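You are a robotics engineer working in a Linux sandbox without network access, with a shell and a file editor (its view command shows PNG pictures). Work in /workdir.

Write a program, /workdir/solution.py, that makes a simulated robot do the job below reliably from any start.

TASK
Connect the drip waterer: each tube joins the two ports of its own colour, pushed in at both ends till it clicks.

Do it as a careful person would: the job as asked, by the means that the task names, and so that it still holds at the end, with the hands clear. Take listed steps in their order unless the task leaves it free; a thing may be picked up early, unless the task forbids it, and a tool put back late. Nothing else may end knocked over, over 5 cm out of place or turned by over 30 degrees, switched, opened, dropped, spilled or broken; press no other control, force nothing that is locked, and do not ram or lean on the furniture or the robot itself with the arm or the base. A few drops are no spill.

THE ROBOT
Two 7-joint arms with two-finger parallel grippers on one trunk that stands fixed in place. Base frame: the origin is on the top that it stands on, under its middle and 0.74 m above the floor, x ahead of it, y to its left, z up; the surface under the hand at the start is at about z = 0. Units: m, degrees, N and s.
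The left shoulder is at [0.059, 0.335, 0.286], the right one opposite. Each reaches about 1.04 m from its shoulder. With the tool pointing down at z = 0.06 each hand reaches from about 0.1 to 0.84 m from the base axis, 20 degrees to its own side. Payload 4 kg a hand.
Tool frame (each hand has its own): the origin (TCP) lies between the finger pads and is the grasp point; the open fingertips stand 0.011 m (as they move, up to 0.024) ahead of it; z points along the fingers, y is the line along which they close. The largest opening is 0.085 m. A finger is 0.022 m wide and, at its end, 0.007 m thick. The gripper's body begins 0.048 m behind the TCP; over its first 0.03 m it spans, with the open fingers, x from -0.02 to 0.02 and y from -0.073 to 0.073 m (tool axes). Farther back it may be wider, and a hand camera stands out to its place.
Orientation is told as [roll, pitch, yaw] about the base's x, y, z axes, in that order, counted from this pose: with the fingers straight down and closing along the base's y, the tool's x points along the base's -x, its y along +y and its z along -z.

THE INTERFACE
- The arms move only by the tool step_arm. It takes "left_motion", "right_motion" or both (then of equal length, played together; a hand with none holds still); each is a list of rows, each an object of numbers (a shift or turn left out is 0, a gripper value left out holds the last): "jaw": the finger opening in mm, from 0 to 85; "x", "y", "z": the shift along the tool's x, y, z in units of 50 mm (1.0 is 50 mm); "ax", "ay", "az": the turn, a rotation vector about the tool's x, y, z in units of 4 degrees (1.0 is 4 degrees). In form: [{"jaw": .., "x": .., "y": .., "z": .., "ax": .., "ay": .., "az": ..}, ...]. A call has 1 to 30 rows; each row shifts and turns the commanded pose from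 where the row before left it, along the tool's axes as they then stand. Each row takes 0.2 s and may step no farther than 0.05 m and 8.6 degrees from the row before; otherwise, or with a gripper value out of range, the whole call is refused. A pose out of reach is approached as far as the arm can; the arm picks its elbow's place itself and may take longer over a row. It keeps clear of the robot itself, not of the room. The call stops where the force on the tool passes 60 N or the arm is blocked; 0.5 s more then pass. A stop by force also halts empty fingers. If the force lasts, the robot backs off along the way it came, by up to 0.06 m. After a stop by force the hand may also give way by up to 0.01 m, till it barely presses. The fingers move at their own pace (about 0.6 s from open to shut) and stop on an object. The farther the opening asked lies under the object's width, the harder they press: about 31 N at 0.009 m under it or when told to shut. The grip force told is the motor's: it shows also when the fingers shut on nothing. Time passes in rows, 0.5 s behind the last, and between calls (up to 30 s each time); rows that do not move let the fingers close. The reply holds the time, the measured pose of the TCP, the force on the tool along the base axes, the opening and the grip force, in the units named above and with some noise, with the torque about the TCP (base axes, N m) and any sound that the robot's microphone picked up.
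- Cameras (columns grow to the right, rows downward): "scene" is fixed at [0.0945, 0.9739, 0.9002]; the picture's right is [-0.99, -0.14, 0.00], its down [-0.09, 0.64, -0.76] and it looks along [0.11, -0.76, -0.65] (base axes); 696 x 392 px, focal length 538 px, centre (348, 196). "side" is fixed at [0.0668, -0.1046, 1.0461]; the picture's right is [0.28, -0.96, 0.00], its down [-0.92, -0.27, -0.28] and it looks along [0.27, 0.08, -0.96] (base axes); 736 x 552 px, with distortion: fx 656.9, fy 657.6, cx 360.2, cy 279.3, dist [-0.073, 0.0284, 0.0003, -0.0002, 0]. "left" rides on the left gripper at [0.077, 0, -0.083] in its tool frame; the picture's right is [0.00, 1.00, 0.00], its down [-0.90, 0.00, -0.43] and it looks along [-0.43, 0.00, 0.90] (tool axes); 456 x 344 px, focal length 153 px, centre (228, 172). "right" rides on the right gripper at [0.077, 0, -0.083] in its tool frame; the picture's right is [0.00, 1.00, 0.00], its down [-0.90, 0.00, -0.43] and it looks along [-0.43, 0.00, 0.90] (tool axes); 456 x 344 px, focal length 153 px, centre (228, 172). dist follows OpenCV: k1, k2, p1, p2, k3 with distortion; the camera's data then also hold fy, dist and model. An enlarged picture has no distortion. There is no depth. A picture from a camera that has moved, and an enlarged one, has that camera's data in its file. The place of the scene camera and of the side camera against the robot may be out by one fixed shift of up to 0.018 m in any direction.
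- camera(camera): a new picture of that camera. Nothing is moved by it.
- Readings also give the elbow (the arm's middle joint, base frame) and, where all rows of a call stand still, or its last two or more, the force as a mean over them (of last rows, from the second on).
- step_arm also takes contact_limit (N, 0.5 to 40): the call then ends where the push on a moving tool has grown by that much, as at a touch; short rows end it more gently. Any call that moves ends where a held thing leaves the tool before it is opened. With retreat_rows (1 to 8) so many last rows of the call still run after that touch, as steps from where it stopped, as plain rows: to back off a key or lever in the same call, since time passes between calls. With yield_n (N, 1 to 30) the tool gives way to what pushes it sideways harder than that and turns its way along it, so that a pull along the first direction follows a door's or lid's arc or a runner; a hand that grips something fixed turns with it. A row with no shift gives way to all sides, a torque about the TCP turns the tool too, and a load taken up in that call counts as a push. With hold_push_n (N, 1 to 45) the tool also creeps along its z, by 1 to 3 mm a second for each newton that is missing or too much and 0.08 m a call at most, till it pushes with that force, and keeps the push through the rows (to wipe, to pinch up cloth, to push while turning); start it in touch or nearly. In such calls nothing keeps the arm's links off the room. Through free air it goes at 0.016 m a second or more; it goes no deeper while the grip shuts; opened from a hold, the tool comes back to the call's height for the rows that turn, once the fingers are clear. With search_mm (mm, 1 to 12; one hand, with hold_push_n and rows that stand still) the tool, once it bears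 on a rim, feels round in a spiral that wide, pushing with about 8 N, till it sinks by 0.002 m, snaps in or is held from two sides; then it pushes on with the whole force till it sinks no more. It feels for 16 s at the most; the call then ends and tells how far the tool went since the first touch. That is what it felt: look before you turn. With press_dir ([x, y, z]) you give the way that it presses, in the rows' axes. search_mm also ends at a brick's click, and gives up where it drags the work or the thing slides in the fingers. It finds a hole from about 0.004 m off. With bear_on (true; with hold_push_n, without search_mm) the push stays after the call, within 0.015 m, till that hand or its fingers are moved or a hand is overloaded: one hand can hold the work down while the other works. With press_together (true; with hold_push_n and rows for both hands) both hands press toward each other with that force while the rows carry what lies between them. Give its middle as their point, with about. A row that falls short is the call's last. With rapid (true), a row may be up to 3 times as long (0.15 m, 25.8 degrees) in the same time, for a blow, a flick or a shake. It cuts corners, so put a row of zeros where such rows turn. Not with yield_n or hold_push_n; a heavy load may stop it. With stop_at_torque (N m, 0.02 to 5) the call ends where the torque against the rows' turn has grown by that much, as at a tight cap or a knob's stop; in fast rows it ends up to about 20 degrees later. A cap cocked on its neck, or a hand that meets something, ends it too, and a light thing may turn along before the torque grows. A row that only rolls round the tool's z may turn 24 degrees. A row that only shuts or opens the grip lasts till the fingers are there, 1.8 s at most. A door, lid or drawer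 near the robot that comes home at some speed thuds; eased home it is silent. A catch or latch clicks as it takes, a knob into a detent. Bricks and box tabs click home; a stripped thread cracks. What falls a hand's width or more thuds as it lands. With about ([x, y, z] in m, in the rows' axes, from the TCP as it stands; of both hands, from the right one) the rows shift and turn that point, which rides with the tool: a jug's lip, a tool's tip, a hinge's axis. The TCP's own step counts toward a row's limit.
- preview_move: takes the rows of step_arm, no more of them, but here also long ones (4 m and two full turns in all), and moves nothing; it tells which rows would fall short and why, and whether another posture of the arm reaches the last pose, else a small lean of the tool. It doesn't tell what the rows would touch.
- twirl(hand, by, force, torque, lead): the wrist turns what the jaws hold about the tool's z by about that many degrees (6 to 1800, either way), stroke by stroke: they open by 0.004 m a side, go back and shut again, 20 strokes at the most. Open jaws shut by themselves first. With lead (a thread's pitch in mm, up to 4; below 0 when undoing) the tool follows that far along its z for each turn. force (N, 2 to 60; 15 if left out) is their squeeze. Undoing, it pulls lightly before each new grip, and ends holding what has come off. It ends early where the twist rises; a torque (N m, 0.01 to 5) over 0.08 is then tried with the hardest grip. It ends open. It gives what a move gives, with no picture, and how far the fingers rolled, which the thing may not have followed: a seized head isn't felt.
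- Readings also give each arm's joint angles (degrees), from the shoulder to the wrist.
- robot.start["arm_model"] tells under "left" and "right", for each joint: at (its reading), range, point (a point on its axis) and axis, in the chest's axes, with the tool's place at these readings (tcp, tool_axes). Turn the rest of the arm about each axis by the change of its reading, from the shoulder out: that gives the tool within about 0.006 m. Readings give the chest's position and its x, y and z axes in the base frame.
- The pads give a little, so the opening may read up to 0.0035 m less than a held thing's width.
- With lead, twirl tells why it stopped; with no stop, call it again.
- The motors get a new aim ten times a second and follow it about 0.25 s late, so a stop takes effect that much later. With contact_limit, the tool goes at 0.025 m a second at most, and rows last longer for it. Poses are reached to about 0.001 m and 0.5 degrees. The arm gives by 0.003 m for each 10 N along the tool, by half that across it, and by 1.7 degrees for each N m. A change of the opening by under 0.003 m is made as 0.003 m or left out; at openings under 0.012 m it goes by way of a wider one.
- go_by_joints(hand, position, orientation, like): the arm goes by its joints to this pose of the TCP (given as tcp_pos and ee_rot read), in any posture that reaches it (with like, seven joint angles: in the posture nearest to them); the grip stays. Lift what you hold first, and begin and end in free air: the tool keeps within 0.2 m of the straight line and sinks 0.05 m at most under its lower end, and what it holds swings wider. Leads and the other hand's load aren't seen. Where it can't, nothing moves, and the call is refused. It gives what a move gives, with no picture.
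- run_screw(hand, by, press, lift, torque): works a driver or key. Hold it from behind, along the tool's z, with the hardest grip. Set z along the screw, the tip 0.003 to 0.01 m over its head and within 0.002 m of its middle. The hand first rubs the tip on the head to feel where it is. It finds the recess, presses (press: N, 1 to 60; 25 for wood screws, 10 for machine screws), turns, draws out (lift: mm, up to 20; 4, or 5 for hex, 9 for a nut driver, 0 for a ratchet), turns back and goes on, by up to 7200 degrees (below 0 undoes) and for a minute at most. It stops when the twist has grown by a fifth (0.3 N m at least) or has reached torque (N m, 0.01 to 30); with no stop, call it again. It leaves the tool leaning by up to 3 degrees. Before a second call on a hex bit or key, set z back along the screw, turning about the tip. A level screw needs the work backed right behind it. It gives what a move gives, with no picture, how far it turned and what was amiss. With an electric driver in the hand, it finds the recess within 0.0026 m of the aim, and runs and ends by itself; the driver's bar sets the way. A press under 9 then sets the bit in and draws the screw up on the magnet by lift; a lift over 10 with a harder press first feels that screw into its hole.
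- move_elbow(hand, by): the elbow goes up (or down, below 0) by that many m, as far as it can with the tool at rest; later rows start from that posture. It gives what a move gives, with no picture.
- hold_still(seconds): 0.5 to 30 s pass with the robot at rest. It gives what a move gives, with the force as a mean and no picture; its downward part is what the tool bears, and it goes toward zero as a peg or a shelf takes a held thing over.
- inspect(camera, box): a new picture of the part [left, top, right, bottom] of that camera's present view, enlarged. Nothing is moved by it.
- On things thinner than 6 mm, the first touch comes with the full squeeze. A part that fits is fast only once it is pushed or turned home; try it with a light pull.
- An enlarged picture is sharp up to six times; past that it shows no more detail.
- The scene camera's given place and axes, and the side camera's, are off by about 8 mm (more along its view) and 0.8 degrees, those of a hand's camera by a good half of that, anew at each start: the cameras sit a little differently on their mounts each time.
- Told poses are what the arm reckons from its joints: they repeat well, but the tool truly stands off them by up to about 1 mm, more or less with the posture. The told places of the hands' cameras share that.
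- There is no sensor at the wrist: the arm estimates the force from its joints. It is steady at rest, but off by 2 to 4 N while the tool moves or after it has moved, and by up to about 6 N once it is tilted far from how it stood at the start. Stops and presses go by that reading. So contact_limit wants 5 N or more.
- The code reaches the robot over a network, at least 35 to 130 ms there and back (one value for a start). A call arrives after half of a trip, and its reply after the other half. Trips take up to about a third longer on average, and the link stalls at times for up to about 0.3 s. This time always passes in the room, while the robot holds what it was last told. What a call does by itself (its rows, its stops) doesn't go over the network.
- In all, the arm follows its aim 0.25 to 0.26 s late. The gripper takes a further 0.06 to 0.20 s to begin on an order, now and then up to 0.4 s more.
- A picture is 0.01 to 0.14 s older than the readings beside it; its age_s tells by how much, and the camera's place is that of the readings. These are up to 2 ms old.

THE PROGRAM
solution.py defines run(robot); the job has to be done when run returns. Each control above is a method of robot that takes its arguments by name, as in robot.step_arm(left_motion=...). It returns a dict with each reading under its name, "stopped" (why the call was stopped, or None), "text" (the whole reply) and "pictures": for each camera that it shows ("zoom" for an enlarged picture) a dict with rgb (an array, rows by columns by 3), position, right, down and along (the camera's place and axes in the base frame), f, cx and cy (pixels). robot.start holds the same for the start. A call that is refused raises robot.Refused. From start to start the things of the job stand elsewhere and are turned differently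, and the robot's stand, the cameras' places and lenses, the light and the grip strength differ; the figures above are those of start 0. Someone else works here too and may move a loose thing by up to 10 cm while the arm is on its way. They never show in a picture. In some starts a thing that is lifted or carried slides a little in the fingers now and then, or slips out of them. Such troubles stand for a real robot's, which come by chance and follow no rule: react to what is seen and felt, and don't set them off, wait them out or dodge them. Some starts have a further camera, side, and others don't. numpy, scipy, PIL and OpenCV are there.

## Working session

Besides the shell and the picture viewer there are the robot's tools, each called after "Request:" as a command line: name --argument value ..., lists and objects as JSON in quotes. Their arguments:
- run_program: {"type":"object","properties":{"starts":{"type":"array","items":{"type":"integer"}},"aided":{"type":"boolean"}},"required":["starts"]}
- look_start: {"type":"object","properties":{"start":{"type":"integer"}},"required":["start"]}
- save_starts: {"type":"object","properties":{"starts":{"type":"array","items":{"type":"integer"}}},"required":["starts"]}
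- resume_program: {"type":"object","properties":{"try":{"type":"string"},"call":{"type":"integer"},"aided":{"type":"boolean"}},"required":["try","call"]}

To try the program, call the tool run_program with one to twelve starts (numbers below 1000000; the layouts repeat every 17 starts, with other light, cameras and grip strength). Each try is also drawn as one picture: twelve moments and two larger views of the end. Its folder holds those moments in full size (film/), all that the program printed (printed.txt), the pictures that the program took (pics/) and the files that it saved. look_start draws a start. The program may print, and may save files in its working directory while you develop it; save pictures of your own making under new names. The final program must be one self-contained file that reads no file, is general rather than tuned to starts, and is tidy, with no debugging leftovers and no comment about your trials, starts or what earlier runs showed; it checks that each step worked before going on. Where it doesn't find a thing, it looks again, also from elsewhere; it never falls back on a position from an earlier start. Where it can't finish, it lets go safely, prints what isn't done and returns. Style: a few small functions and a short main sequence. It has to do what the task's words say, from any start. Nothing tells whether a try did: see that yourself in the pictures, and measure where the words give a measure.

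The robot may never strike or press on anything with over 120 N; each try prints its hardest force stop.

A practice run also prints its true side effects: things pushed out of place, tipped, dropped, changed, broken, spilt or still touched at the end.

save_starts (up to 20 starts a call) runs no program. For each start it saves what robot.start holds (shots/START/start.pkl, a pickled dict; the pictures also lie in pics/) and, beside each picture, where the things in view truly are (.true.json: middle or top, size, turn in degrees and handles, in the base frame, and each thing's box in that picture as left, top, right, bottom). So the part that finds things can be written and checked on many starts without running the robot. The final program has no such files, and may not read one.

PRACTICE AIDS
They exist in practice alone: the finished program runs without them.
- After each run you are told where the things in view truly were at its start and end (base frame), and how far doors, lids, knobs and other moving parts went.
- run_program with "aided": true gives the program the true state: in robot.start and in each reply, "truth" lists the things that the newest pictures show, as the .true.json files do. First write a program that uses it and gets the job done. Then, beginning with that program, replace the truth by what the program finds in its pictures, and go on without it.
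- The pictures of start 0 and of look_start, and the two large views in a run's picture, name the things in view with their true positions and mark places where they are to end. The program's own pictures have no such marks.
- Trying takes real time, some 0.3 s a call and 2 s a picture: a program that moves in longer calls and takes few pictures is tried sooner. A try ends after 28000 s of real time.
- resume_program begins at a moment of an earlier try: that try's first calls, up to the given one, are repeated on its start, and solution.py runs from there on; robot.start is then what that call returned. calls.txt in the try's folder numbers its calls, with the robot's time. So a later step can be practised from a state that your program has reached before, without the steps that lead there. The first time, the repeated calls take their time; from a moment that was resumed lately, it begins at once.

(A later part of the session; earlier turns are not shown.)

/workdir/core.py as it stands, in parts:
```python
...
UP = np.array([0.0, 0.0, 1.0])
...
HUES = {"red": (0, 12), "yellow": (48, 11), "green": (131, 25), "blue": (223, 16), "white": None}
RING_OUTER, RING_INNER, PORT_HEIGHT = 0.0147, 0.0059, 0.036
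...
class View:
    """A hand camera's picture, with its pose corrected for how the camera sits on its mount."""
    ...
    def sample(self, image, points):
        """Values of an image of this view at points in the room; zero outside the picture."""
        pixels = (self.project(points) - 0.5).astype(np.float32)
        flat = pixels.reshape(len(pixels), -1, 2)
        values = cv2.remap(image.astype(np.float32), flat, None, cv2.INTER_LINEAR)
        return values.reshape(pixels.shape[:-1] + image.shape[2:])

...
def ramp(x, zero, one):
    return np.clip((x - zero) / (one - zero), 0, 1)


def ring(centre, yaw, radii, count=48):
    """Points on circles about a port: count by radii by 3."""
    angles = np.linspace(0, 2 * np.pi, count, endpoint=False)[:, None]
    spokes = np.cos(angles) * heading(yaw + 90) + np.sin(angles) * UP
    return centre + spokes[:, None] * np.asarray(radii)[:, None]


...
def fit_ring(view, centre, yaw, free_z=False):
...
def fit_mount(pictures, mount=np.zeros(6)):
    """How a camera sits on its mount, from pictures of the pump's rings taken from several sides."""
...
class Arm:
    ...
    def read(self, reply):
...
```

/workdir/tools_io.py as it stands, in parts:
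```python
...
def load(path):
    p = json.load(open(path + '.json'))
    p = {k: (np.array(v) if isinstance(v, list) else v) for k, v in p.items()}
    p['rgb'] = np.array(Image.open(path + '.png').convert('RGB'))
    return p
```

View /workdir/tmp/a.png

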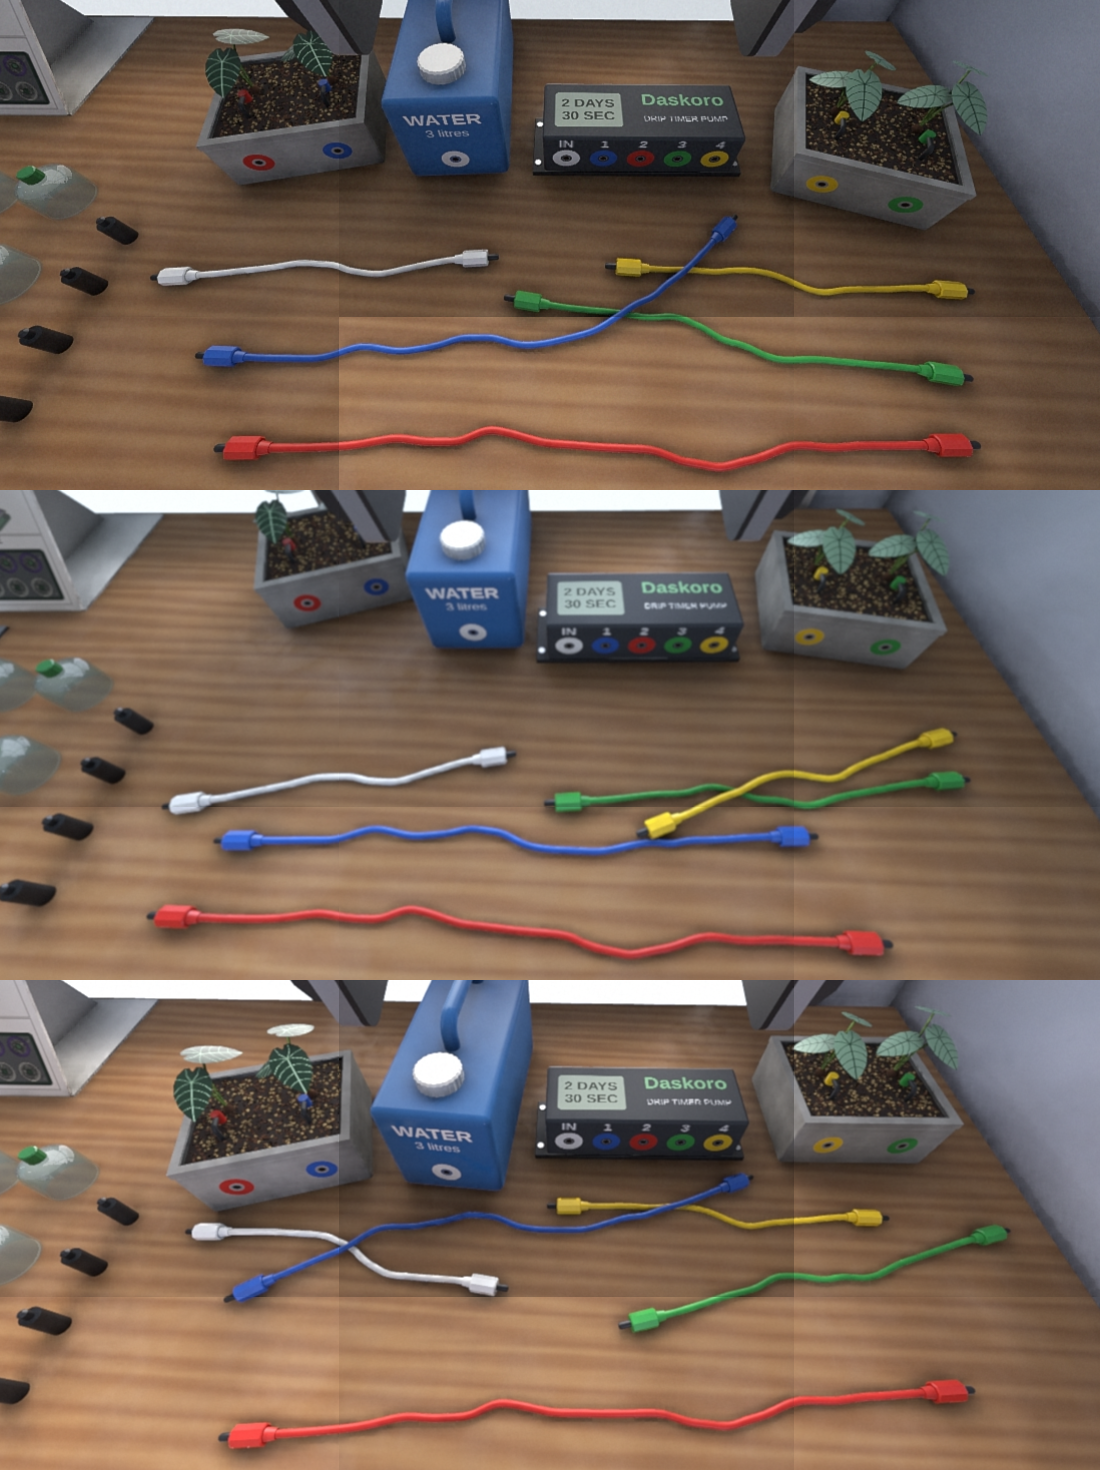

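View /workdir/tmp/b.png

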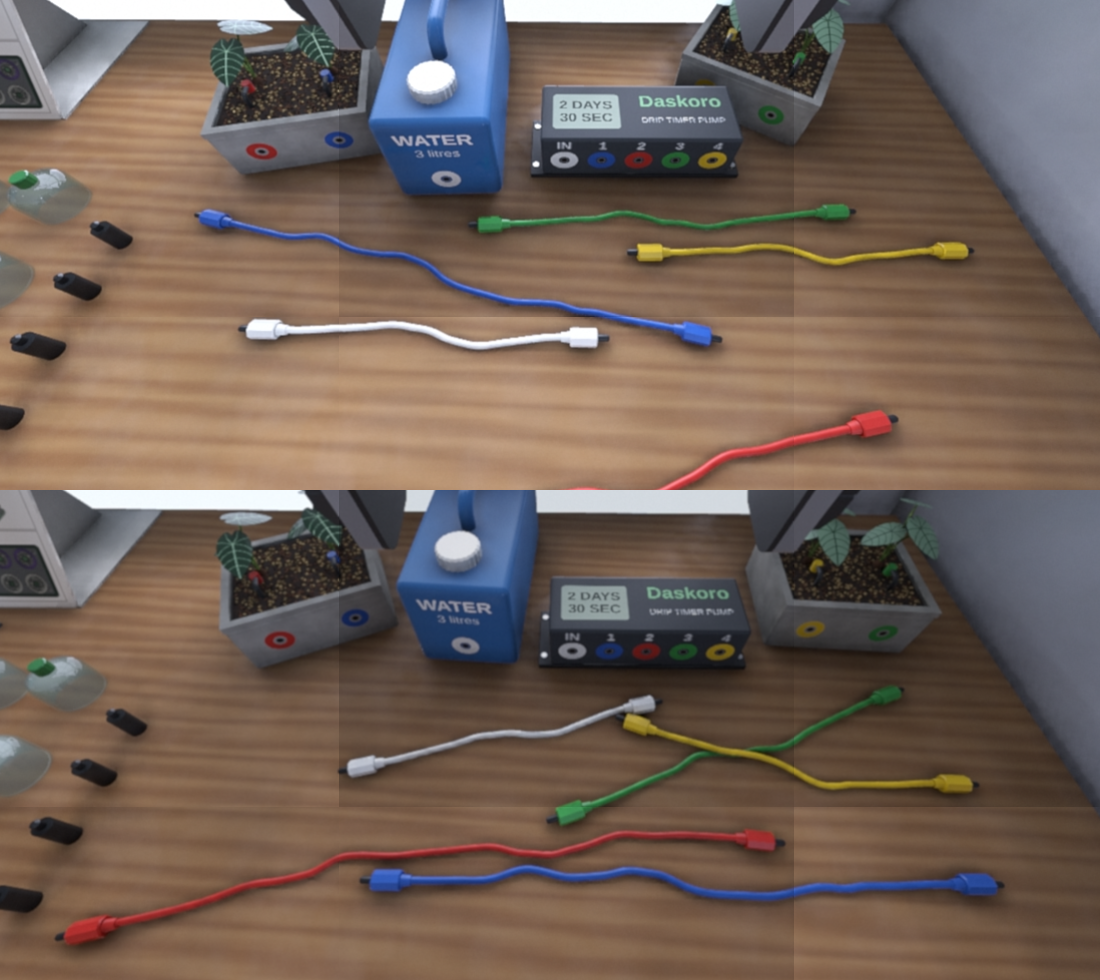

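View /workdir/tmp/c.png

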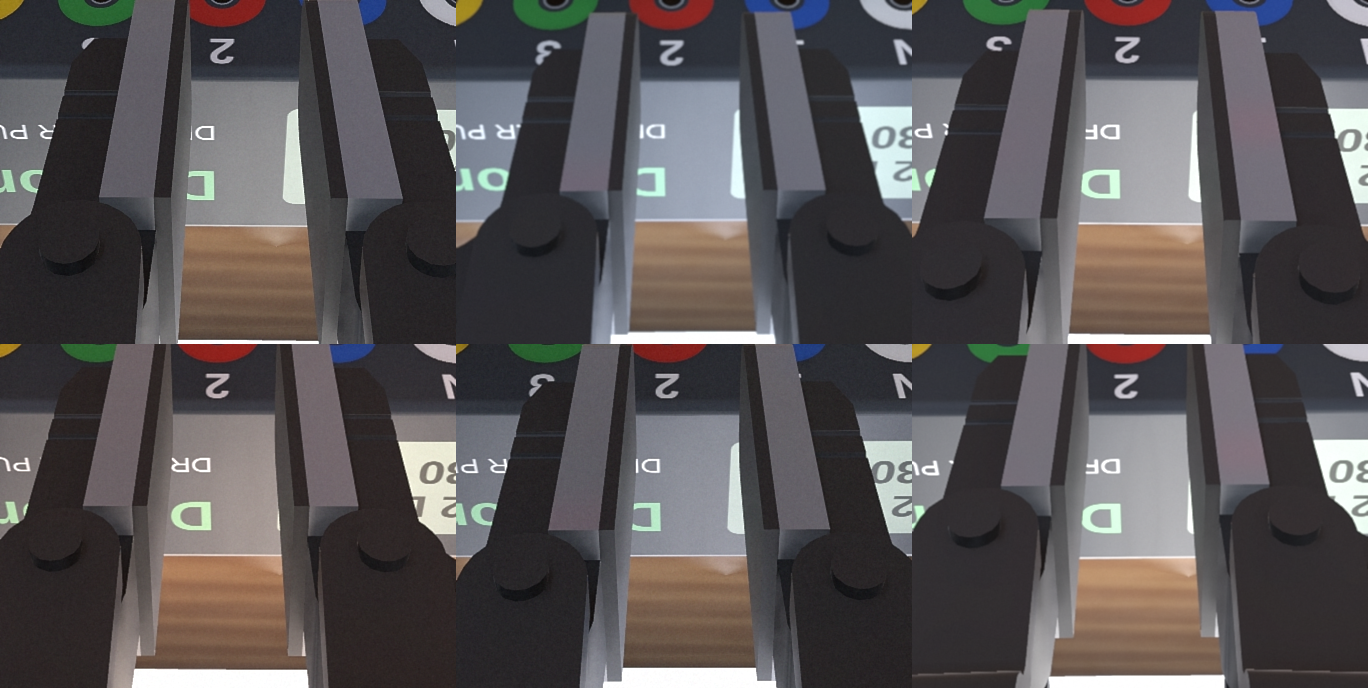

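```bash
cd /workdir && cat > t_lay.py <<'E'
import json, glob, numpy as np, cv2
import pickle
def things(s):
    T={}
    for f in sorted(glob.glob(f'shots/{s}/pics/*.true.json')):
        for t in json.load(open(f))['things']:
            T[(t['name'],tuple(t.get('centre',t.get('top',[0]))))]=t
    return list(T.values())
if __name__=='__main__':
    for s in range(17):
        print(s, [(t['name'][:10], t['centre'][:2], t.get('yaw')) for t in things(s) if 'tube' not in t['name'] and 'coupler' not in t['name']])
    print([t for t in things(7) if 'tube' not in t['name'] and 'coupler' not in t['name']])
E
python3 t_lay.py; ls runs/007_start7; cat runs/007_start7/*.txt | tail -40 | cut -c1-400
```

```text
0 [('black velv', [0.537, 0.32], -78.0)]
1 [('silver dra', [0.499, -0.298], -107.0)]
2 [('silver dra', [0.629, -0.247], -103.0)]
3 [('silver dra', [0.547, -0.295], -101.0)]
4 [('water cani', [0.554, 0.139], -95.0)]
5 [('water cani', [0.61, 0.143], -91.0)]
6 [('silver dra', [0.543, -0.284], -90.0)]
7 [('water cani', [0.57, 0.151], -88.0)]
8 [('water cani', [0.601, 0.134], -94.0)]
9 [('water cani', [0.602, 0.147], -85.0)]
10 [('water cani', [0.596, 0.13], -103.0)]
11 [('silver dra', [0.582, -0.281], -97.0)]
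12 [('water cani', [0.578, 0.129], -103.0)]
13 [('water cani', [0.572, 0.139], -89.0)]
14 [('silver dra', [0.54, -0.278], -89.0)]
15 [('silver dra', [0.512, -0.278], -105.0)]
16 [('water cani', [0.555, 0.14], -94.0)]
[{'name': 'water canister', 'centre': [0.57, 0.151, 0.083], 'size': [0.11, 0.23, 0.166], 'yaw': -88.0, 'tilt': 0, 'foot_top_z': [0.0, 0.166], 'box': [218, 128, 311, 266]}]
calls.txt
data.pkl
film
film.png
pics
printed.txt
solution.py
31 37.7 s go_by_joints
32 39.3 s go_by_joints
33 40.9 s go_by_joints
34 42.7 s go_by_joints
35 44.6 s go_by_joints
36 47.0 s go_by_joints
37 49.7 s go_by_joints
38 51.2 s hold_still
39 51.3 s inspect
40 51.5 s inspect
41 51.6 s inspect
42 51.7 s inspect
43 51.9 s inspect
44 52.0 s inspect
45 53.9 s go_by_joints
46 55.6 s go_by_joints
47 57.1 s hold_still
48 57.2 s inspect
49 59.6 s go_by_joints
50 61.0 s hold_still
51 61.1 s inspect
52 65.0 s go_by_joints
53 66.5 s hold_still
54 66.6 s inspect
55 69.5 s go_by_joints
56 70.9 s hold_still
57 71.0 s inspect
58 76.5 s go_by_joints
59 77.9 s hold_still
60 78.1 s inspect
61 82.9 s go_by_joints
62 84.6 s step_arm
63 85.7 s hold_still
64 85.9 s inspect
65 87.5 s go_by_joints
66 89.2 s go_by_joints
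67 91.0 s go_by_joints
[ 41.9   4.4 -22.1  90.1  12.4  80.9 114.7] [0.0859, 0.3142, 0.7061]
[ 44.7   4.2 -19.1  90.2  12.2  80.8 114.8] [0.0839, -0.314, 0.706]
real 54.124977827072144
```

```bash
cd /workdir && cat > t_sur.py <<'E'
import pickle, time, sys
exec(open('core.py').read()); exec(open('core2.py').read())
np.set_printoptions(precision=4, suppress=True, linewidth=200)
def spot_rings(view, colour, low=(0.35,-0.5), high=(0.72,0.5)):
    tint = view.tint(colour)
    grey = view.rgb.max(2).astype(np.float32)
    grid = np.stack(np.meshgrid(np.arange(low[0], high[0], 0.002), np.arange(low[1], high[1], 0.002), [PORT_HEIGHT]), -1)[:, :, 0]
    near = (view.sample(tint, grid + 0.01*UP) > 0.3) & (view.sample(tint, grid - 0.01*UP) > 0.3) & (view.sample(tint, grid) < 0.7)
    pts = grid[near]
    best = np.zeros(len(pts)); 
    for yaw in (-25,0,25):
        points = pts[:, None, None] + ring(np.zeros(3), yaw, [0.002, 0.0085, 0.012, 0.019], 12)
        t, g = view.sample(tint, points), view.sample(grey, points)
        band = t[..., 1:3].mean((1, 2))
        if colour == "white":
            level = np.median(g[..., 1:3], (1, 2))[:, None, None] + 1
            t = t * ramp(g / level, 0.7, 0.9)
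        best = np.maximum(best, band * (1 - t[..., 0].mean(1)) * (1 - t[..., 3].mean(1)))
    out=[]
    while len(best) and best.max()>0.2:
        k=best.argmax(); out.append((round(float(best[k]),2), pts[k])); best[np.linalg.norm(pts-pts[k],axis=1)<0.025]=0
    return out
if __name__=='__main__':
  for s in (1,2,3,4,7,8):
    d=pickle.load(open(f'runs/007_start{s}/data.pkl','rb'))
    for h in ('left','right'):
        t0=time.time()
        m,rings,yaw,n,res=fit_mount(d[h,'cal'])
        d[h,'mount']=m; d[h,'rings']=rings
        print(s,h,m,yaw,n,res,time.time()-t0); print('   ',{k:v for k,v in rings.items()})
        v=View(d[h,'pano'],m)
        for c in HUES:
            t0=time.time()
            print('   ',c,[(sc,p[:2], (lambda f: f and (f[0][:2],round(f[1],1),round(f[2],2)))(fit_ring(v,p,0.))) for sc,p in spot_rings(v,c)], round(time.time()-t0,2)) if h=='left' else None
    pickle.dump(d,open(f'tmp/d{s}.pkl','wb'))
E
python3 t_sur.py | sed 's/array//g; s/np.float64//g'
```

```text
1 left [-0.0012  0.0007  0.0081  0.0025 -0.0057  0.0074] -0.37758275276260866 25 0.10459876560025075 1.4618103504180908
    {'red': ([ 0.4801, -0.0541,  0.036 ]), 'yellow': ([ 0.4797, -0.1342,  0.0354]), 'green': ([ 0.4799, -0.0941,  0.0357]), 'blue': ([ 0.4804, -0.0141,  0.0363]), 'white': ([0.4805, 0.0259, 0.0368])}
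    red [(0.94, ([ 0.48 , -0.054]), (([ 0.4794, -0.0529]), (-0.9), (0.75))), (0.92, ([0.476, 0.356]), (([0.4759, 0.3557]), (9.9), (0.49))), (0.29, ([0.57 , 0.412]), (([0.5726, 0.4146]), (-10.6), (0.12)))] 0.14
    yellow [(0.99, ([ 0.446, -0.236]), (([ 0.4462, -0.2373]), (-16.4), (0.48))), (0.91, ([ 0.478, -0.132]), (([ 0.4783, -0.1326]), (-1.0), (0.78))), (0.28, ([ 0.534, -0.292]), None)] 0.11
    green [(0.99, ([ 0.478, -0.092]), (([ 0.4788, -0.0928]), (-1.0), (0.72))), (0.9, ([ 0.422, -0.312]), (([ 0.4214, -0.3126]), (-16.7), (0.54))), (0.25, ([0.604, 0.454]), (([0.6007, 0.4527]), (9.0), (0.14))), (0.23, ([ 0.506, -0.378]), (([ 0.5057, -0.3784]), (-0.6), (0.09)))] 0.13
    blue [(0.94, ([0.492, 0.278]), (([0.4913, 0.2762]), (10.3), (0.59))), (0.89, ([ 0.48 , -0.014]), (([ 0.4799, -0.0131]), (-0.4), (0.65))), (0.38, ([0.472, 0.14 ]), (([0.4743, 0.1377]), (28.0), (0.12))), (0.29, ([0.532, 0.176]), (([0.5319, 0.1741]), (0.5), (0.05)))] 0.17
    white [(1.0, ([0.48 , 0.146]), (([0.4796, 0.1461]), (2.9), (0.8))), (0.99, ([0.48 , 0.026]), (([0.4803, 0.0269]), (-0.4), (0.8))), (0.52, ([0.512, 0.42 ]), (([0.5154, 0.4201]), (42.6), (0.22))), (0.52, ([ 0.604, -0.274]), (([ 0.6012, -0.2757]), (-34.4), (0.21))), (0.49, ([ 0.58 , -0.024]), None), (0.48, ([ 0.448, -0.378]), (([ 0.4489, -0.3773]), (-5.3), (0.21))), (0.47, ([ 0.566, -0.072]), (([ 0.5683, -0.0723]), (-14.3), (0.19))), (0.45, ([0.582, 0.014]), None), (0.38, ([0.56, 0.  ]), (([0.5624, 0.0006]), (-19.6), (0.15))), (0.37, ([ 0.532, -0.424]), (([ 0.5339, -0.4252]), (-2.6), (0.1))), (0.36, ([ 0.566, -0.108]), (([ 0.566 , -0.1084]), (3.6), (0.07))), (0.34, ([ 0.552, -0.324]), (([ 0.5536, -0.3267]), (-4.4), (0.1))), (0.32, ([0.538, 0.024]), (([0.536, 0.025]), (-4.5), (0.16))), (0.29, ([ 0.594, -0.46 ]), (([ 0.5945, -0.4563]),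 (0.4), (0.2))), (0.29, ([0.508, 0.032]), None), (0.29, ([ 0.456, -0.306]), None), (0.29, ([ 0.572, -0.434]), (([ 0.5707, -0.4307]), (-16.6), (0.11))), (0.29, ([ 0.578, -0.332]), (([ 0.575 , -0.3272]), (-3.2), (0.2))), (0.29, ([ 0.47 , -0.258]), None), (0.29, ([ 0.578, -0.358]), (([ 0.5733, -0.3599]), (-38.9), (0.2))), (0.28, ([0.472, 0.368]), None), (0.27, ([0.582, 0.04 ]), (([0.5768, 0.0399]), (6.8), (0.07))), (0.26, ([ 0.442, -0.338]), None), (0.26, ([0.516, 0.306]), None), (0.25, ([0.508, 0.356]), None), (0.25, ([ 0.546, -0.146]), None), (0.25, ([ 0.612, -0.368]), (([ 0.6124, -0.3693]), (-19.6), (0.16))), (0.24, ([ 0.48 , -0.232]), (([ 0.4804, -0.2341]), (-2.7), (0.07))), (0.24, ([ 0.53, -0.45]), (([ 0.527, -0.45 ]), (-33.1), (0.2))), (0.23, ([ 0.716, -0.286]), None), (0.23, ([ 0.528, -0.068]), None), (0.23, ([0.66 , 0.322]), (([0.6604, 0.3239]), (10.0), (0.11))), (0.22, ([ 0.658, -0.244]), (([ 0.6557, -0.2424]), (-9.7), (0.1))), (0.22, ([0.416, 0.496]), None), (0.22, ([0.488, 0.288]), (([0.4878, 0.285 ]), (-10.8), (0.16))), (0.21, ([ 0.568, -0.394]), (([ 0.5648, -0.3932]), (-12.2), (0.24))), (0.21, ([ 0.596, -0.25 ]), None), (0.21, ([ 0.52, -0.03]), None), (0.2, ([0.656, 0.432]), None), (0.2, ([ 0.578, -0.142]), (([ 0.5757, -0.142 ]), (-3.7), (0.08)))] 0.63
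1 right [ 0.0021  0.001  -0.0002 -0.0025 -0.0068 -0.0029] -0.06359413504332084 25 0.09795440977018299 1.4297845363616943
    {'red': ([ 0.4799, -0.0546,  0.0372]), 'yellow': ([ 0.4801, -0.1344,  0.0371]), 'green': ([ 0.48  , -0.0945,  0.0372]), 'blue': ([ 0.4798, -0.0148,  0.0371]), 'white': ([0.4797, 0.025 , 0.0372])}
2 left [-0.0008 -0.0047  0.0006 -0.001  -0.0007 -0.003 ] 0.16989265316408955 25 0.10132181185041472 1.573885202407837
    {'red': ([ 0.4797, -0.0553,  0.035 ]), 'yellow': ([ 0.4799, -0.1354,  0.035 ]), 'green': ([ 0.4797, -0.0953,  0.035 ]), 'blue': ([ 0.4797, -0.0153,  0.035 ]), 'white': ([0.4795, 0.0248, 0.0351])}
    red [(1.0, ([0.47 , 0.356]), (([0.4697, 0.3555]), (2.0), (0.47))), (0.93, ([ 0.478, -0.054]), (([ 0.4786, -0.0544]), (-0.6), (0.72))), (0.33, ([0.564, 0.404]), (([0.5702, 0.4065]), (36.1), (0.08)))] 0.12
    yellow [(0.99, ([ 0.574, -0.192]), (([ 0.5738, -0.1924]), (-11.0), (0.59))), (0.83, ([ 0.478, -0.134]), (([ 0.4786, -0.134 ]), (-0.4), (0.79)))] 0.1
    green [(1.0, ([ 0.478, -0.094]), (([ 0.4785, -0.0941]), (-0.7), (0.74))), (0.96, ([ 0.556, -0.27 ]), (([ 0.5556, -0.2698]), (-11.3), (0.69))), (0.34, ([0.6  , 0.444]), (([0.5968, 0.4408]), (14.3), (0.21))), (0.22, ([0.62 , 0.328]), (([0.6223, 0.3314]), (-8.9), (0.17))), (0.21, ([0.626, 0.354]), (([0.6285, 0.3567]), (32.0), (0.19)))] 0.16
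    blue [(1.0, ([0.474, 0.276]), (([0.474 , 0.2755]), (2.8), (0.69))), (0.87, ([ 0.478, -0.014]), (([ 0.4787, -0.0144]), (-0.1), (0.69))), (0.3, ([0.482, 0.15 ]), (([0.4843, 0.148 ]), (36.4), (0.06))), (0.23, ([0.55, 0.18]), (([0.5512, 0.1779]), (8.8), (0.17)))] 0.14
    white [(1.0, ([0.478, 0.026]), (([0.4785, 0.0255]), (0.2), (0.74))), (0.97, ([0.49 , 0.156]), (([0.4907, 0.1573]), (-6.8), (0.84))), (0.59, ([0.51 , 0.418]), (([0.5134, 0.418 ]), (48.9), (0.2))), (0.55, ([0.636, 0.276]), (([0.6327, 0.2784]), (29.1), (0.2))), (0.44, ([0.52 , 0.272]), None), (0.4, ([ 0.6  , -0.332]), (([ 0.604 , -0.3313]), (-37.6), (0.26))), (0.38, ([0.71, 0.39]), (([0.7103, 0.3892]), (-3.0), (0.12))), (0.38, ([0.506, 0.024]), (([0.5045, 0.0239]), (-4.2), (0.09))), (0.36, ([0.65, 0.43]), (([0.6487, 0.4314]), (-0.3), (0.15))), (0.35, ([ 0.6  , -0.146]), None), (0.32, ([0.594, 0.276]), (([0.5961, 0.276 ]), (-0.6), (0.1))), (0.32, ([0.656, 0.292]), (([0.6562, 0.291 ]), (14.2), (0.1))), (0.32, ([ 0.508, -0.066]), None), (0.31, ([ 0.704, -0.18 ]), (([ 0.7059, -0.1762]), (-4.8), (0.2))), (0.29, ([ 0.508, -0.11 ]), None), (0.29, ([ 0.686, -0.37 ]), (([ 0.6865, -0.3718]), (5.5), (0.15))), (0.28, ([0.41, 0.49]), None), (0.28, ([ 0.506, -0.02 ]), None), (0.28, ([0.688, 0.326]), (([0.6896, 0.3286]), (-5.6), (0.1))), (0.28, ([0.468, 0.368]), None), (0.28, ([ 0.508, -0.152]), None), (0.27, ([ 0.616, -0.17 ]), (([ 0.6186, -0.1694]), (-2.0), (0.07))), (0.27, ([0.704, 0.252]), None), (0.26, ([0.65 , 0.402]), None), (0.26, ([ 0.714, -0.38 ]), (([ 0.7149, -0.3804]), (-0.9), (0.2))), (0.26, ([0.372, 0.016]), None), (0.24, ([0.626, 0.362]), (([0.6259, 0.3589]), (15.6), (0.18))), (0.24, ([0.532, 0.066]), None), (0.24, ([ 0.676, -0.196]), None), (0.24, ([0.472, 0.288]), None), (0.24, ([ 0.652, -0.158]), None),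 (0.23, ([0.718, 0.344]), None), (0.23, ([ 0.708, -0.144]), None), (0.22, ([0.578, 0.05 ]), None), (0.21, ([ 0.562, -0.126]), (([ 0.5642, -0.1281]), (18.3), (0.2))), (0.21, ([0.498, 0.364]), None), (0.21, ([0.482, 0.412]), None), (0.2, ([ 0.614, -0.204]), None), (0.2, ([0.482, 0.254]), (([0.4807, 0.2517]), (8.9), (0.06)))] 0.56
2 right [-0.0026 -0.0005  0.0061  0.0054 -0.0013  0.0001] -0.1849910197891698 25 0.08795262799193979 1.6550123691558838
    {'red': ([ 0.4801, -0.0541,  0.0373]), 'yellow': ([ 0.48  , -0.1339,  0.0374]), 'green': ([ 0.48  , -0.094 ,  0.0374]), 'blue': ([ 0.4802, -0.0142,  0.0372]), 'white': ([0.4802, 0.0256, 0.0372])}
3 left [ 0.0007 -0.001  -0.003   0.0022 -0.0023  0.0045] -0.21728299846946825 25 0.1478033650562094 1.1778550148010254
    {'red': ([ 0.4787, -0.0536,  0.0375]), 'yellow': ([ 0.4786, -0.1329,  0.0372]), 'green': ([ 0.4786, -0.0932,  0.0374]), 'blue': ([ 0.4787, -0.014 ,  0.0376]), 'white': ([0.4787, 0.0255, 0.0377])}
    red [(1.0, ([0.546, 0.336]), (([0.5457, 0.3362]), (12.9), (0.19))), (0.86, ([ 0.48 , -0.054]), (([ 0.4795, -0.0535]), (-1.1), (0.34))), (0.42, ([0.646, 0.394]), (([0.6508, 0.3985]), (-12.9), (0.17)))] 0.11
    yellow [(0.92, ([ 0.488, -0.24 ]), (([ 0.4889, -0.2416]), (-9.2), (0.3))), (0.44, ([ 0.48 , -0.134]), (([ 0.479 , -0.1333]), (-2.1), (0.39))), (0.35, ([ 0.584, -0.29 ]), None), (0.27, ([ 0.368, -0.302]), None)] 0.1
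    green [(0.9, ([ 0.474, -0.32 ]), (([ 0.474 , -0.3201]), (-8.3), (0.25))), (0.84, ([ 0.48 , -0.094]), (([ 0.4789, -0.0932]), (-1.2), (0.46)))] 0.1
    blue [(0.99, ([0.57, 0.26]), (([0.5708, 0.2602]), (12.8), (0.22))), (0.39, ([ 0.48 , -0.014]), (([ 0.4796, -0.0137]), (-0.9), (0.52))), (0.26, ([0.492, 0.13 ]), (([0.4912, 0.1295]), (-15.7), (0.12))), (0.23, ([0.564, 0.156]), (([0.5624, 0.1564]), (3.2), (0.2)))] 0.14
    white [(1.0, ([0.48 , 0.026]), (([0.4797, 0.0263]), (-0.4), (0.22))), (1.0, ([0.5  , 0.134]), (([0.4995, 0.1344]), (1.2), (0.4))), (0.53, ([ 0.652, -0.262]), (([ 0.6481, -0.264 ]), (-36.9), (0.2))), (0.53, ([0.586, 0.4  ]), (([0.5895, 0.3999]), (34.8), (0.2))), (0.45, ([0.508, 0.024]), (([0.5067, 0.0246]), (24.0), (0.09))), (0.43, ([ 0.51 , -0.386]), (([ 0.5142, -0.3855]), (-47.3), (0.14))), (0.41, ([0.414, 0.492]), None), (0.4, ([ 0.6  , -0.426]), (([ 0.5972, -0.4242]), (-22.2), (0.14))), (0.39, ([ 0.564, -0.13 ]), (([ 0.5618, -0.1296]), (1.9), (0.23))), (0.38, ([ 0.564, -0.074]), (([ 0.565 , -0.0743]), (-14.2), (0.21))), (0.37, ([ 0.636, -0.354]), (([ 0.6293, -0.3541]), (-68.1), (0.2))), (0.35, ([ 0.508, -0.066]), None), (0.35, ([ 0.564, -0.1  ]), (([ 0.5658, -0.1016]), (-16.5), (0.24))), (0.34, ([ 0.712, -0.372]), (([ 0.7154, -0.3708]), (-31.0), (0.14))), (0.33, ([ 0.506, -0.108]), None), (0.33, ([0.63 , 0.238]), (([0.6287, 0.2364]), (0.2), (0.1))), (0.33, ([ 0.506, -0.152]), None), (0.31, ([ 0.676, -0.362]), (([ 0.6752, -0.3613]), (-17.1), (0.32))), (0.3, ([ 0.608, -0.322]), (([ 0.6084, -0.3245]), (2.1), (0.11))), (0.29, ([0.706, 0.468]), None), (0.29, ([ 0.508, -0.016]), None), (0.28, ([ 0.654, -0.318]), (([ 0.6569, -0.3232]), (-1.4), (0.07))), (0.28, ([ 0.626, -0.426]), (([ 0.6293, -0.4313]), (5.7), (0.11))), (0.28, ([0.708, 0.236]), None), (0.28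, ([0.54 , 0.348]), None), (0.26, ([0.58, 0.05]), None), (0.26, ([0.598, 0.294]), None), (0.25, ([0.608, 0.27 ]), None), (0.25, ([ 0.662, -0.436]), (([ 0.663 , -0.4375]), (-6.6), (0.12))), (0.24, ([0.682, 0.444]), None), (0.24, ([0.512, 0.362]), None), (0.23, ([0.64 , 0.262]), (([0.6398, 0.2617]), (-4.9), (0.1))), (0.23, ([0.55 , 0.324]), None), (0.23, ([ 0.634, -0.388]), (([ 0.6311, -0.3859]), (-10.6), (0.12))), (0.23, ([ 0.512, -0.278]), None), (0.23, ([0.352, 0.086]), None), (0.23, ([ 0.562, -0.156]), (([ 0.5613, -0.1547]), (5.1), (0.18))), (0.23, ([ 0.524, -0.228]), (([ 0.5227, -0.2286]), (-12.3), (0.16))), (0.22, ([ 0.47, -0.33]), None), (0.22, ([ 0.686, -0.166]), None), (0.21, ([0.518, 0.06 ]), None), (0.21, ([ 0.664, -0.462]), None), (0.21, ([ 0.498, -0.35 ]), None), (0.2, ([0.468, 0.188]), None), (0.2, ([ 0.614, -0.45 ]), (([ 0.6101, -0.4503]), (-37.3), (0.12)))] 0.64
3 right [-0.001  -0.0005  0.0022 -0.0043  0.0006  0.0102] -0.3125333155665604 25 0.11155498924112633 1.3701786994934082
    {'red': ([ 0.4795, -0.0558,  0.0367]), 'yellow': ([ 0.479 , -0.1355,  0.0364]), 'green': ([ 0.4793, -0.0956,  0.0366]), 'blue': ([ 0.4798, -0.0159,  0.0369]), 'white': ([0.48  , 0.0239, 0.0371])}
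4 left [ 0.0006  0.0007  0.0103  0.0003 -0.0072 -0.017 ] 0.19878139798307662 25 0.10513385025044242 1.5797407627105713
    {'red': ([ 0.4792, -0.054 ,  0.0366]), 'yellow': ([ 0.4797, -0.1336,  0.0372]), 'green': ([ 0.4794, -0.0938,  0.0369]), 'blue': ([ 0.479 , -0.0143,  0.0364]), 'white': ([0.4787, 0.0254, 0.0361])}
    red [(0.95, ([ 0.48 , -0.056]), (([ 0.48  , -0.0553]), (-0.5), (0.68))), (0.95, ([0.416, 0.35 ]), (([0.4158, 0.3507]), (14.0), (0.29))), (0.32, ([0.498, 0.41 ]), (([0.5002, 0.4111]), (-2.9), (0.08)))] 0.11
    yellow [(0.97, ([ 0.48 , -0.252]), (([ 0.4808, -0.2543]), (0.7), (0.35))), (0.85, ([ 0.48 , -0.136]), (([ 0.4807, -0.1354]), (-1.3), (0.54))), (0.36, ([ 0.576, -0.296]), (([ 0.5773, -0.3032]), (7.4), (0.1))), (0.26, ([ 0.382, -0.354]), None)] 0.12
    green [(0.99, ([ 0.48 , -0.094]), (([ 0.4804, -0.0953]), (-0.4), (0.64))), (0.88, ([ 0.482, -0.336]), (([ 0.4817, -0.3349]), (1.1), (0.39))), (0.28, ([ 0.38 , -0.354]), None)] 0.1
    blue [(0.96, ([0.438, 0.274]), (([0.4379, 0.2745]), (14.1), (0.36))), (0.81, ([ 0.48 , -0.016]), (([ 0.4795, -0.0154]), (0.2), (0.54))), (0.3, ([0.468, 0.17 ]), (([0.4688, 0.1683]), (4.5), (0.12))), (0.21, ([0.466, 0.144]), (([0.466 , 0.1445]), (-11.5), (0.19)))] 0.15
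    white [(1.0, ([0.48 , 0.024]), (([0.4791, 0.0246]), (0.1), (0.66))), (0.99, ([0.438, 0.15 ]), (([0.4375, 0.1484]), (-4.5), (0.65))), (0.57, ([0.596, 0.304]), (([0.5929, 0.3071]), (30.0), (0.24))), (0.5, ([0.442, 0.416]), (([0.4456, 0.4147]), (52.5), (0.21))), (0.49, ([0.358, 0.222]), None), (0.47, ([ 0.524, -0.402]), (([ 0.5282, -0.4001]), (-55.2), (0.22))), (0.46, ([0.544, 0.452]), (([0.5448, 0.4516]), (-7.9), (0.24))), (0.42, ([0.602, 0.352]), (([0.6033, 0.3543]), (-12.2), (0.15))), (0.4, ([0.432, 0.264]), (([0.4321, 0.2617]), (1.8), (0.18))), (0.38, ([0.508, 0.032]), (([0.5088, 0.0312]), (-16.7), (0.06))), (0.38, ([ 0.644, -0.362]), (([ 0.6398, -0.3626]), (-17.5), (0.23))), (0.38, ([ 0.66, -0.25]), (([ 0.6602, -0.2536]), (-6.3), (0.16))), (0.36, ([ 0.614, -0.33 ]), (([ 0.6133, -0.331 ]), (-4.6), (0.21))), (0.36, ([0.41, 0.36]), None), (0.36, ([0.52, 0.44]), (([0.5195, 0.4374]), (-5.7), (0.1))), (0.35, ([0.47 , 0.264]), None), (0.34, ([ 0.508, -0.066]), None), (0.33, ([ 0.508, -0.11 ]), None), (0.32, ([ 0.508, -0.154]), None), (0.32, ([ 0.672, -0.36 ]), (([ 0.6718, -0.361 ]), (1.0), (0.16))), (0.32, ([0.706, 0.238]), None), (0.31, ([ 0.712, -0.364]), (([ 0.7129, -0.366 ]), (-1.0), (0.17))), (0.3, ([ 0.656, -0.436]), (([ 0.655 , -0.4344]), (-9.0), (0.25))), (0.29, ([0.576, 0.438]), (([0.5738, 0.4399]), (17.1), (0.12))), (0.29, ([0.578, 0.364]), (([0.5783, 0.3649]), (-15.5), (0.11))), (0.29, ([0.598, 0.382]), (([0.6004, 0.3855]), (-6.3), (0.18))), (0.29, ([0.542, 0.252]), None), (0.28, ([ 0.55 , -0.424]), None), (0.28, ([ 0.624, -0.428]), (([ 0.6238, -0.4265]), (-23.3), (0.06))), (0.28, ([0.406, 0.484]), None), (0.27, ([ 0.642, -0.336]), (([ 0.6398, -0.3319]), (4.0), (0.16))), (0.27, ([0.444, 0.286]), (([0.4432, 0.2867]), (-1.4), (0.06))), (0.27, ([0.504, 0.42 ]), (([0.5052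, 0.4219]), (8.3), (0.15))), (0.27, ([ 0.506, -0.022]), None), (0.26, ([ 0.566, -0.102]), (([ 0.5662, -0.1015]), (-6.6), (0.21))), (0.26, ([ 0.478, -0.266]), None), (0.26, ([0.476, 0.174]), (([0.4769, 0.1721]), (8.9), (0.08))), (0.26, ([0.544, 0.34 ]), (([0.5429, 0.3382]), (-2.5), (0.17))), (0.25, ([0.474, 0.148]), (([0.4738, 0.1474]), (23.5), (0.17))), (0.25, ([0.628, 0.386]), None), (0.25, ([0.578, 0.05 ]), None), (0.25, ([0.562, 0.47 ]), (([0.5609, 0.4699]), (-1.7), (0.12))), (0.24, ([0.5 , 0.26]), None), (0.24, ([ 0.578, -0.426]), (([ 0.5754, -0.4271]), (-18.2), (0.11))), (0.24, ([ 0.482, -0.24 ]), None), (0.23, ([ 0.48 , -0.346]), None), (0.23, ([ 0.71 , -0.164]), None), (0.23, ([ 0.66 , -0.462]), (([ 0.6625, -0.4631]), (-21.5), (0.08))), (0.23, ([0.584, 0.28 ]), None), (0.22, ([0.47 , 0.334]), (([0.4708, 0.3368]), (-2.9), (0.06))), (0.22, ([ 0.62 , -0.252]), (([ 0.6229, -0.254 ]), (4.0), (0.09))), (0.22, ([0.534, 0.048]), None), (0.22, ([ 0.566, -0.134]), (([ 0.5637, -0.1318]), (1.4), (0.24))), (0.21, ([0.378, 0.056]), (([0.3778, 0.0544]), (1.2), (0.14))), (0.2, ([0.702, 0.078]), None)] 0.89
4 right [-0.0022  0.0056 -0.0026  0.0067  0.0044 -0.0045] 0.9206178138424865 25 0.13671051832745687 1.3612234592437744
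    {'red': ([ 0.4796, -0.0558,  0.0402]), 'yellow': ([ 0.4807, -0.1351,  0.0407]), 'green': ([ 0.4802, -0.0955,  0.0404]), 'blue': ([ 0.4791, -0.016 ,  0.04  ]), 'white': ([0.4786, 0.0237, 0.0398])}
7 left [ 0.0012 -0.0014  0.0101 -0.0067 -0.0135  0.0021] -0.2985844600990915 25 0.11738140536242825 1.6978459358215332
    {'red': ([ 0.4798, -0.053 ,  0.0354]), 'yellow': ([ 0.4796, -0.1327,  0.035 ]), 'green': ([ 0.4797, -0.0928,  0.0352]), 'blue': ([ 0.48  , -0.0132,  0.0356]), 'white': ([0.4801, 0.0265, 0.0359])}
    red [(0.95, ([ 0.48 , -0.052]), (([ 0.4795, -0.0524]), (-1.2), (0.67))), (0.91, ([0.494, 0.356]), (([0.4932, 0.3542]), (8.4), (0.21))), (0.4, ([0.588, 0.412]), (([0.5928, 0.413 ]), (13.3), (0.09)))] 0.15
    yellow [(0.7, ([ 0.478, -0.132]), (([ 0.4788, -0.132 ]), (-1.4), (0.56)))] 0.1
    green [(0.96, ([ 0.542, -0.214]), (([ 0.543 , -0.2134]), (-29.5), (0.19))), (0.89, ([ 0.48 , -0.092]), (([ 0.4791, -0.0922]), (-1.2), (0.6)))] 0.13
    blue [(0.95, ([0.508, 0.276]), (([0.5085, 0.2755]), (9.1), (0.38))), (0.63, ([ 0.48 , -0.012]), (([ 0.4797, -0.0126]), (-0.6), (0.69))), (0.35, ([0.45 , 0.144]), (([0.4488, 0.1438]), (-18.7), (0.08))), (0.29, ([0.504, 0.18 ]), (([0.5034, 0.1806]), (-12.1), (0.16)))] 0.18
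    white [(1.0, ([0.48 , 0.026]), (([0.48  , 0.0272]), (-0.4), (0.62))), (0.99, ([0.456, 0.15 ]), (([0.4565, 0.1498]), (2.0), (0.72))), (0.6, ([0.53, 0.42]), (([0.5352, 0.419 ]), (46.4), (0.2))), (0.51, ([ 0.708, -0.162]), (([ 0.708 , -0.1589]), (-22.3), (0.14))), (0.5, ([ 0.658, -0.146]), (([ 0.6574, -0.1493]), (-18.3), (0.2))), (0.45, ([0.508, 0.024]), (([0.5064, 0.0256]), (10.3), (0.14))), (0.42, ([0.66 , 0.368]), (([0.6601, 0.3684]), (12.7), (0.12))), (0.42, ([0.416, 0.494]), None), (0.38, ([0.714, 0.262]), None), (0.37, ([ 0.672, -0.332]), (([ 0.6709, -0.3338]), (-41.0), (0.19))), (0.36, ([ 0.506, -0.108]), None), (0.36, ([ 0.506, -0.15 ]), None), (0.36, ([0.65, 0.41]), (([0.6483, 0.4072]), (5.0), (0.15))), (0.36, ([ 0.574, -0.274]), (([ 0.5775, -0.2728]), (-29.4), (0.19))), (0.35, ([ 0.506, -0.064]), None), (0.35, ([0.484, 0.348]), (([0.4828, 0.3466]), (-11.1), (0.06))), (0.34, ([0.652, 0.47 ]), (([0.6508, 0.4659]), (7.6), (0.09))), (0.34, ([0.706, 0.376]), (([0.7033, 0.3754]), (1.5), (0.1))), (0.34, ([0.714, 0.434]), (([0.7129, 0.4304]), (-7.1), (0.18))), (0.32, ([0.392, 0.258]), (([0.3915, 0.2554]), (-13.4), (0.07))), (0.32, ([ 0.718, -0.346]), (([ 0.7169, -0.3469]), (-12.8), (0.09))), (0.3, ([0.612, 0.266]), None), (0.3, ([0.542, 0.268]), None), (0.3, ([0.504, 0.064]), None), (0.29, ([ 0.566, -0.108]), (([ 0.563 , -0.1064]), (-14.0), (0.2))), (0.29, ([0.606, 0.45 ]), (([0.6074, 0.4497]), (-11.3), (0.14))), (0.29, ([0.394, 0.298]), (([0.3946, 0.2995]), (-10.7), (0.08))), (0.28, ([ 0.696, -0.204]), (([ 0.6982, -0.2039]), (6.1), (0.07))), (0.28, ([0.656, 0.292]), None), (0.28, ([0.376, 0.214]), (([0.3764, 0.213 ]), (-5.2), (0.08))), (0.28, ([0.414, 0.35 ]), None), (0.28, ([ 0.57 , -0.244]), None), (0.28, ([ 0.508, -0.014]), None), (0.27, ([0.648, 0.262]), (([0.6492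, 0.2614]), (22.1), (0.17))), (0.27, ([0.504, 0.288]), None), (0.27, ([ 0.67, -0.12]), None), (0.27, ([ 0.706, -0.324]), (([ 0.7089, -0.325 ]), (-12.4), (0.16))), (0.26, ([ 0.636, -0.118]), None), (0.26, ([0.688, 0.48 ]), None), (0.26, ([ 0.606, -0.188]), None), (0.26, ([0.554, 0.308]), (([0.555 , 0.3102]), (0.3), (0.11))), (0.26, ([0.5  , 0.368]), (([0.5   , 0.3679]), (0.0), (0.07))), (0.26, ([ 0.6  , -0.098]), None), (0.25, ([0.55 , 0.334]), (([0.5501, 0.3347]), (15.3), (0.06))), (0.24, ([0.712, 0.104]), None), (0.24, ([0.4  , 0.324]), (([0.4005, 0.3277]), (-5.5), (0.07))), (0.24, ([0.67 , 0.452]), (([0.6735, 0.4535]), (12.9), (0.17))), (0.24, ([0.692, 0.35 ]), (([0.6915, 0.3495]), (-6.5), (0.14))), (0.23, ([ 0.582, -0.222]), None), (0.23, ([0.644, 0.332]), (([0.6454, 0.3329]), (15.5), (0.14))), (0.21, ([ 0.562, -0.146]), (([ 0.564, -0.147]), (18.4), (0.15))), (0.2, ([ 0.564, -0.076]), (([ 0.5642, -0.0753]), (-1.3), (0.15))), (0.2, ([0.676, 0.424]), None), (0.2, ([0.478, 0.384]), None), (0.2, ([0.512, 0.262]), None)] 0.94
7 right [ 0.0007 -0.0041  0.0074 -0.0065 -0.006  -0.0183] 0.48364674543630476 25 0.14802432297648244 1.5113012790679932
    {'red': ([ 0.4804, -0.0541,  0.0373]), 'yellow': ([ 0.4813, -0.1337,  0.038 ]), 'green': ([ 0.4809, -0.0939,  0.0377]), 'blue': ([ 0.4799, -0.0144,  0.037 ]), 'white': ([0.4795, 0.0254, 0.0368])}
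8 left [ 0.0023  0.0016  0.0076  0.0001 -0.0016 -0.0092] 0.0014914707477252152 25 0.13372380707190634 1.3071541786193848
    {'red': ([ 0.4793, -0.0554,  0.0359]), 'yellow': ([ 0.4794, -0.1347,  0.0361]), 'green': ([ 0.4794, -0.095 ,  0.036 ]), 'blue': ([ 0.4794, -0.0157,  0.0357]), 'white': ([0.4793, 0.0241, 0.0356])}
    red [(1.0, ([0.49 , 0.342]), (([0.4901, 0.3427]), (19.0), (0.19))), (0.92, ([ 0.48 , -0.056]), (([ 0.4799, -0.0553]), (-1.5), (0.48))), (0.4, ([0.582, 0.408]), (([0.5855, 0.4134]), (-8.7), (0.12)))] 0.13
    yellow [(0.95, ([ 0.512, -0.242]), (([ 0.5127, -0.243 ]), (-0.9), (0.26))), (0.68, ([ 0.48 , -0.136]), (([ 0.4803, -0.1353]), (-1.8), (0.45))), (0.37, ([ 0.364, -0.168]), None), (0.33, ([ 0.37 , -0.088]), None), (0.25, ([ 0.612, -0.286]), None)] 0.11
    green [(0.98, ([ 0.48 , -0.096]), (([ 0.4801, -0.0954]), (-1.1), (0.4))), (0.95, ([ 0.508, -0.322]), (([ 0.5081, -0.3225]), (-0.2), (0.28))), (0.21, ([ 0.426, -0.274]), None)] 0.1
    blue [(1.0, ([0.522, 0.27 ]), (([0.5228, 0.2703]), (18.5), (0.23))), (0.54, ([ 0.48 , -0.016]), (([ 0.48  , -0.0157]), (-0.3), (0.57))), (0.29, ([0.478, 0.136]), (([0.4785, 0.1387]), (-18.7), (0.1))), (0.21, ([0.546, 0.174]), (([0.5441, 0.1738]), (-17.7), (0.21))), (0.21, ([0.522, 0.16 ]), (([0.5226, 0.1588]), (-12.2), (0.18)))] 0.17
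    white [(1.0, ([0.48 , 0.024]), (([0.4799, 0.0244]), (-0.1), (0.29))), (0.99, ([0.486, 0.14 ]), (([0.4855, 0.1402]), (-2.6), (0.44))), (0.6, ([0.52 , 0.408]), (([0.5242, 0.4074]), (41.2), (0.15))), (0.5, ([ 0.566, -0.074]), (([ 0.568 , -0.0765]), (5.9), (0.12))), (0.44, ([0.708, 0.452]), (([0.7098, 0.4543]), (-8.3), (0.14))), (0.42, ([0.68 , 0.382]), (([0.6801, 0.3835]), (2.6), (0.09))), (0.39, ([0.712, 0.382]), (([0.7136, 0.3834]), (-14.2), (0.16))), (0.37, ([ 0.582, -0.032]), (([ 0.5826, -0.0314]), (-4.7), (0.16))), (0.34, ([0.508, 0.03 ]), None), (0.33, ([ 0.55 , -0.388]), (([ 0.5551, -0.3869]), (-49.9), (0.2))), (0.33, ([ 0.564, -0.102]), (([ 0.5653, -0.1028]), (-16.7), (0.21))), (0.32, ([0.484, 0.354]), None), (0.32, ([0.41 , 0.486]), None), (0.3, ([ 0.652, -0.32 ]), (([ 0.6536, -0.3216]), (-15.9), (0.11))), (0.3, ([0.7  , 0.404]), (([0.7019, 0.4051]), (10.5), (0.07))), (0.29, ([ 0.564, -0.128]), (([ 0.5668, -0.1298]), (0.8), (0.18))), (0.29, ([ 0.508, -0.066]), None), (0.28, ([ 0.682, -0.404]), (([ 0.6831, -0.4015]), (-17.4), (0.17))), (0.27, ([ 0.582, -0.002]), (([ 0.5819, -0.0011]), (-5.2), (0.12))), (0.26, ([ 0.68, -0.33]), (([ 0.6827, -0.3314]), (13.1), (0.07))), (0.26, ([ 0.634, -0.244]), (([ 0.6312, -0.2471]), (-41.7), (0.16))), (0.26, ([ 0.548, -0.154]), None), (0.25, ([0.498, 0.332]), None), (0.24, ([ 0.544, -0.224]), None), (0.23, ([0.624, 0.268]), None), (0.23, ([0.534, 0.06 ]), None), (0.23, ([ 0.632, -0.204]), None), (0.23, ([0.672, 0.352]), (([0.6687, 0.3502]), (13.3), (0.25))), (0.22, ([0.582, 0.026]), (([0.5814, 0.0256]), (-1.9), (0.04))), (0.22, ([0.676, 0.484]), None), (0.22, ([ 0.578, -0.154]), None), (0.22, ([0.488, 0.396]), None), (0.22, ([ 0.686, -0.302]), None), (0.21, ([ 0.71, -0.16]), None), (0.21, ([ 0.528, -0.112]), None), (0.21, ([0.634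, 0.292]), None), (0.21, ([ 0.67 , -0.382]), (([ 0.6699, -0.3819]), (-22.0), (0.14)))] 0.54
8 right [-0.0041  0.0004 -0.0035  0.0011  0.0003 -0.005 ] 0.3788205709114821 25 0.14531109578783813 1.2129275798797607
    {'red': ([ 0.4793, -0.0573,  0.0379]), 'yellow': ([ 0.4797, -0.1364,  0.0385]), 'green': ([ 0.4795, -0.0969,  0.0382]), 'blue': ([ 0.4793, -0.0177,  0.0375]), 'white': ([0.479 , 0.022 , 0.0373])}
```

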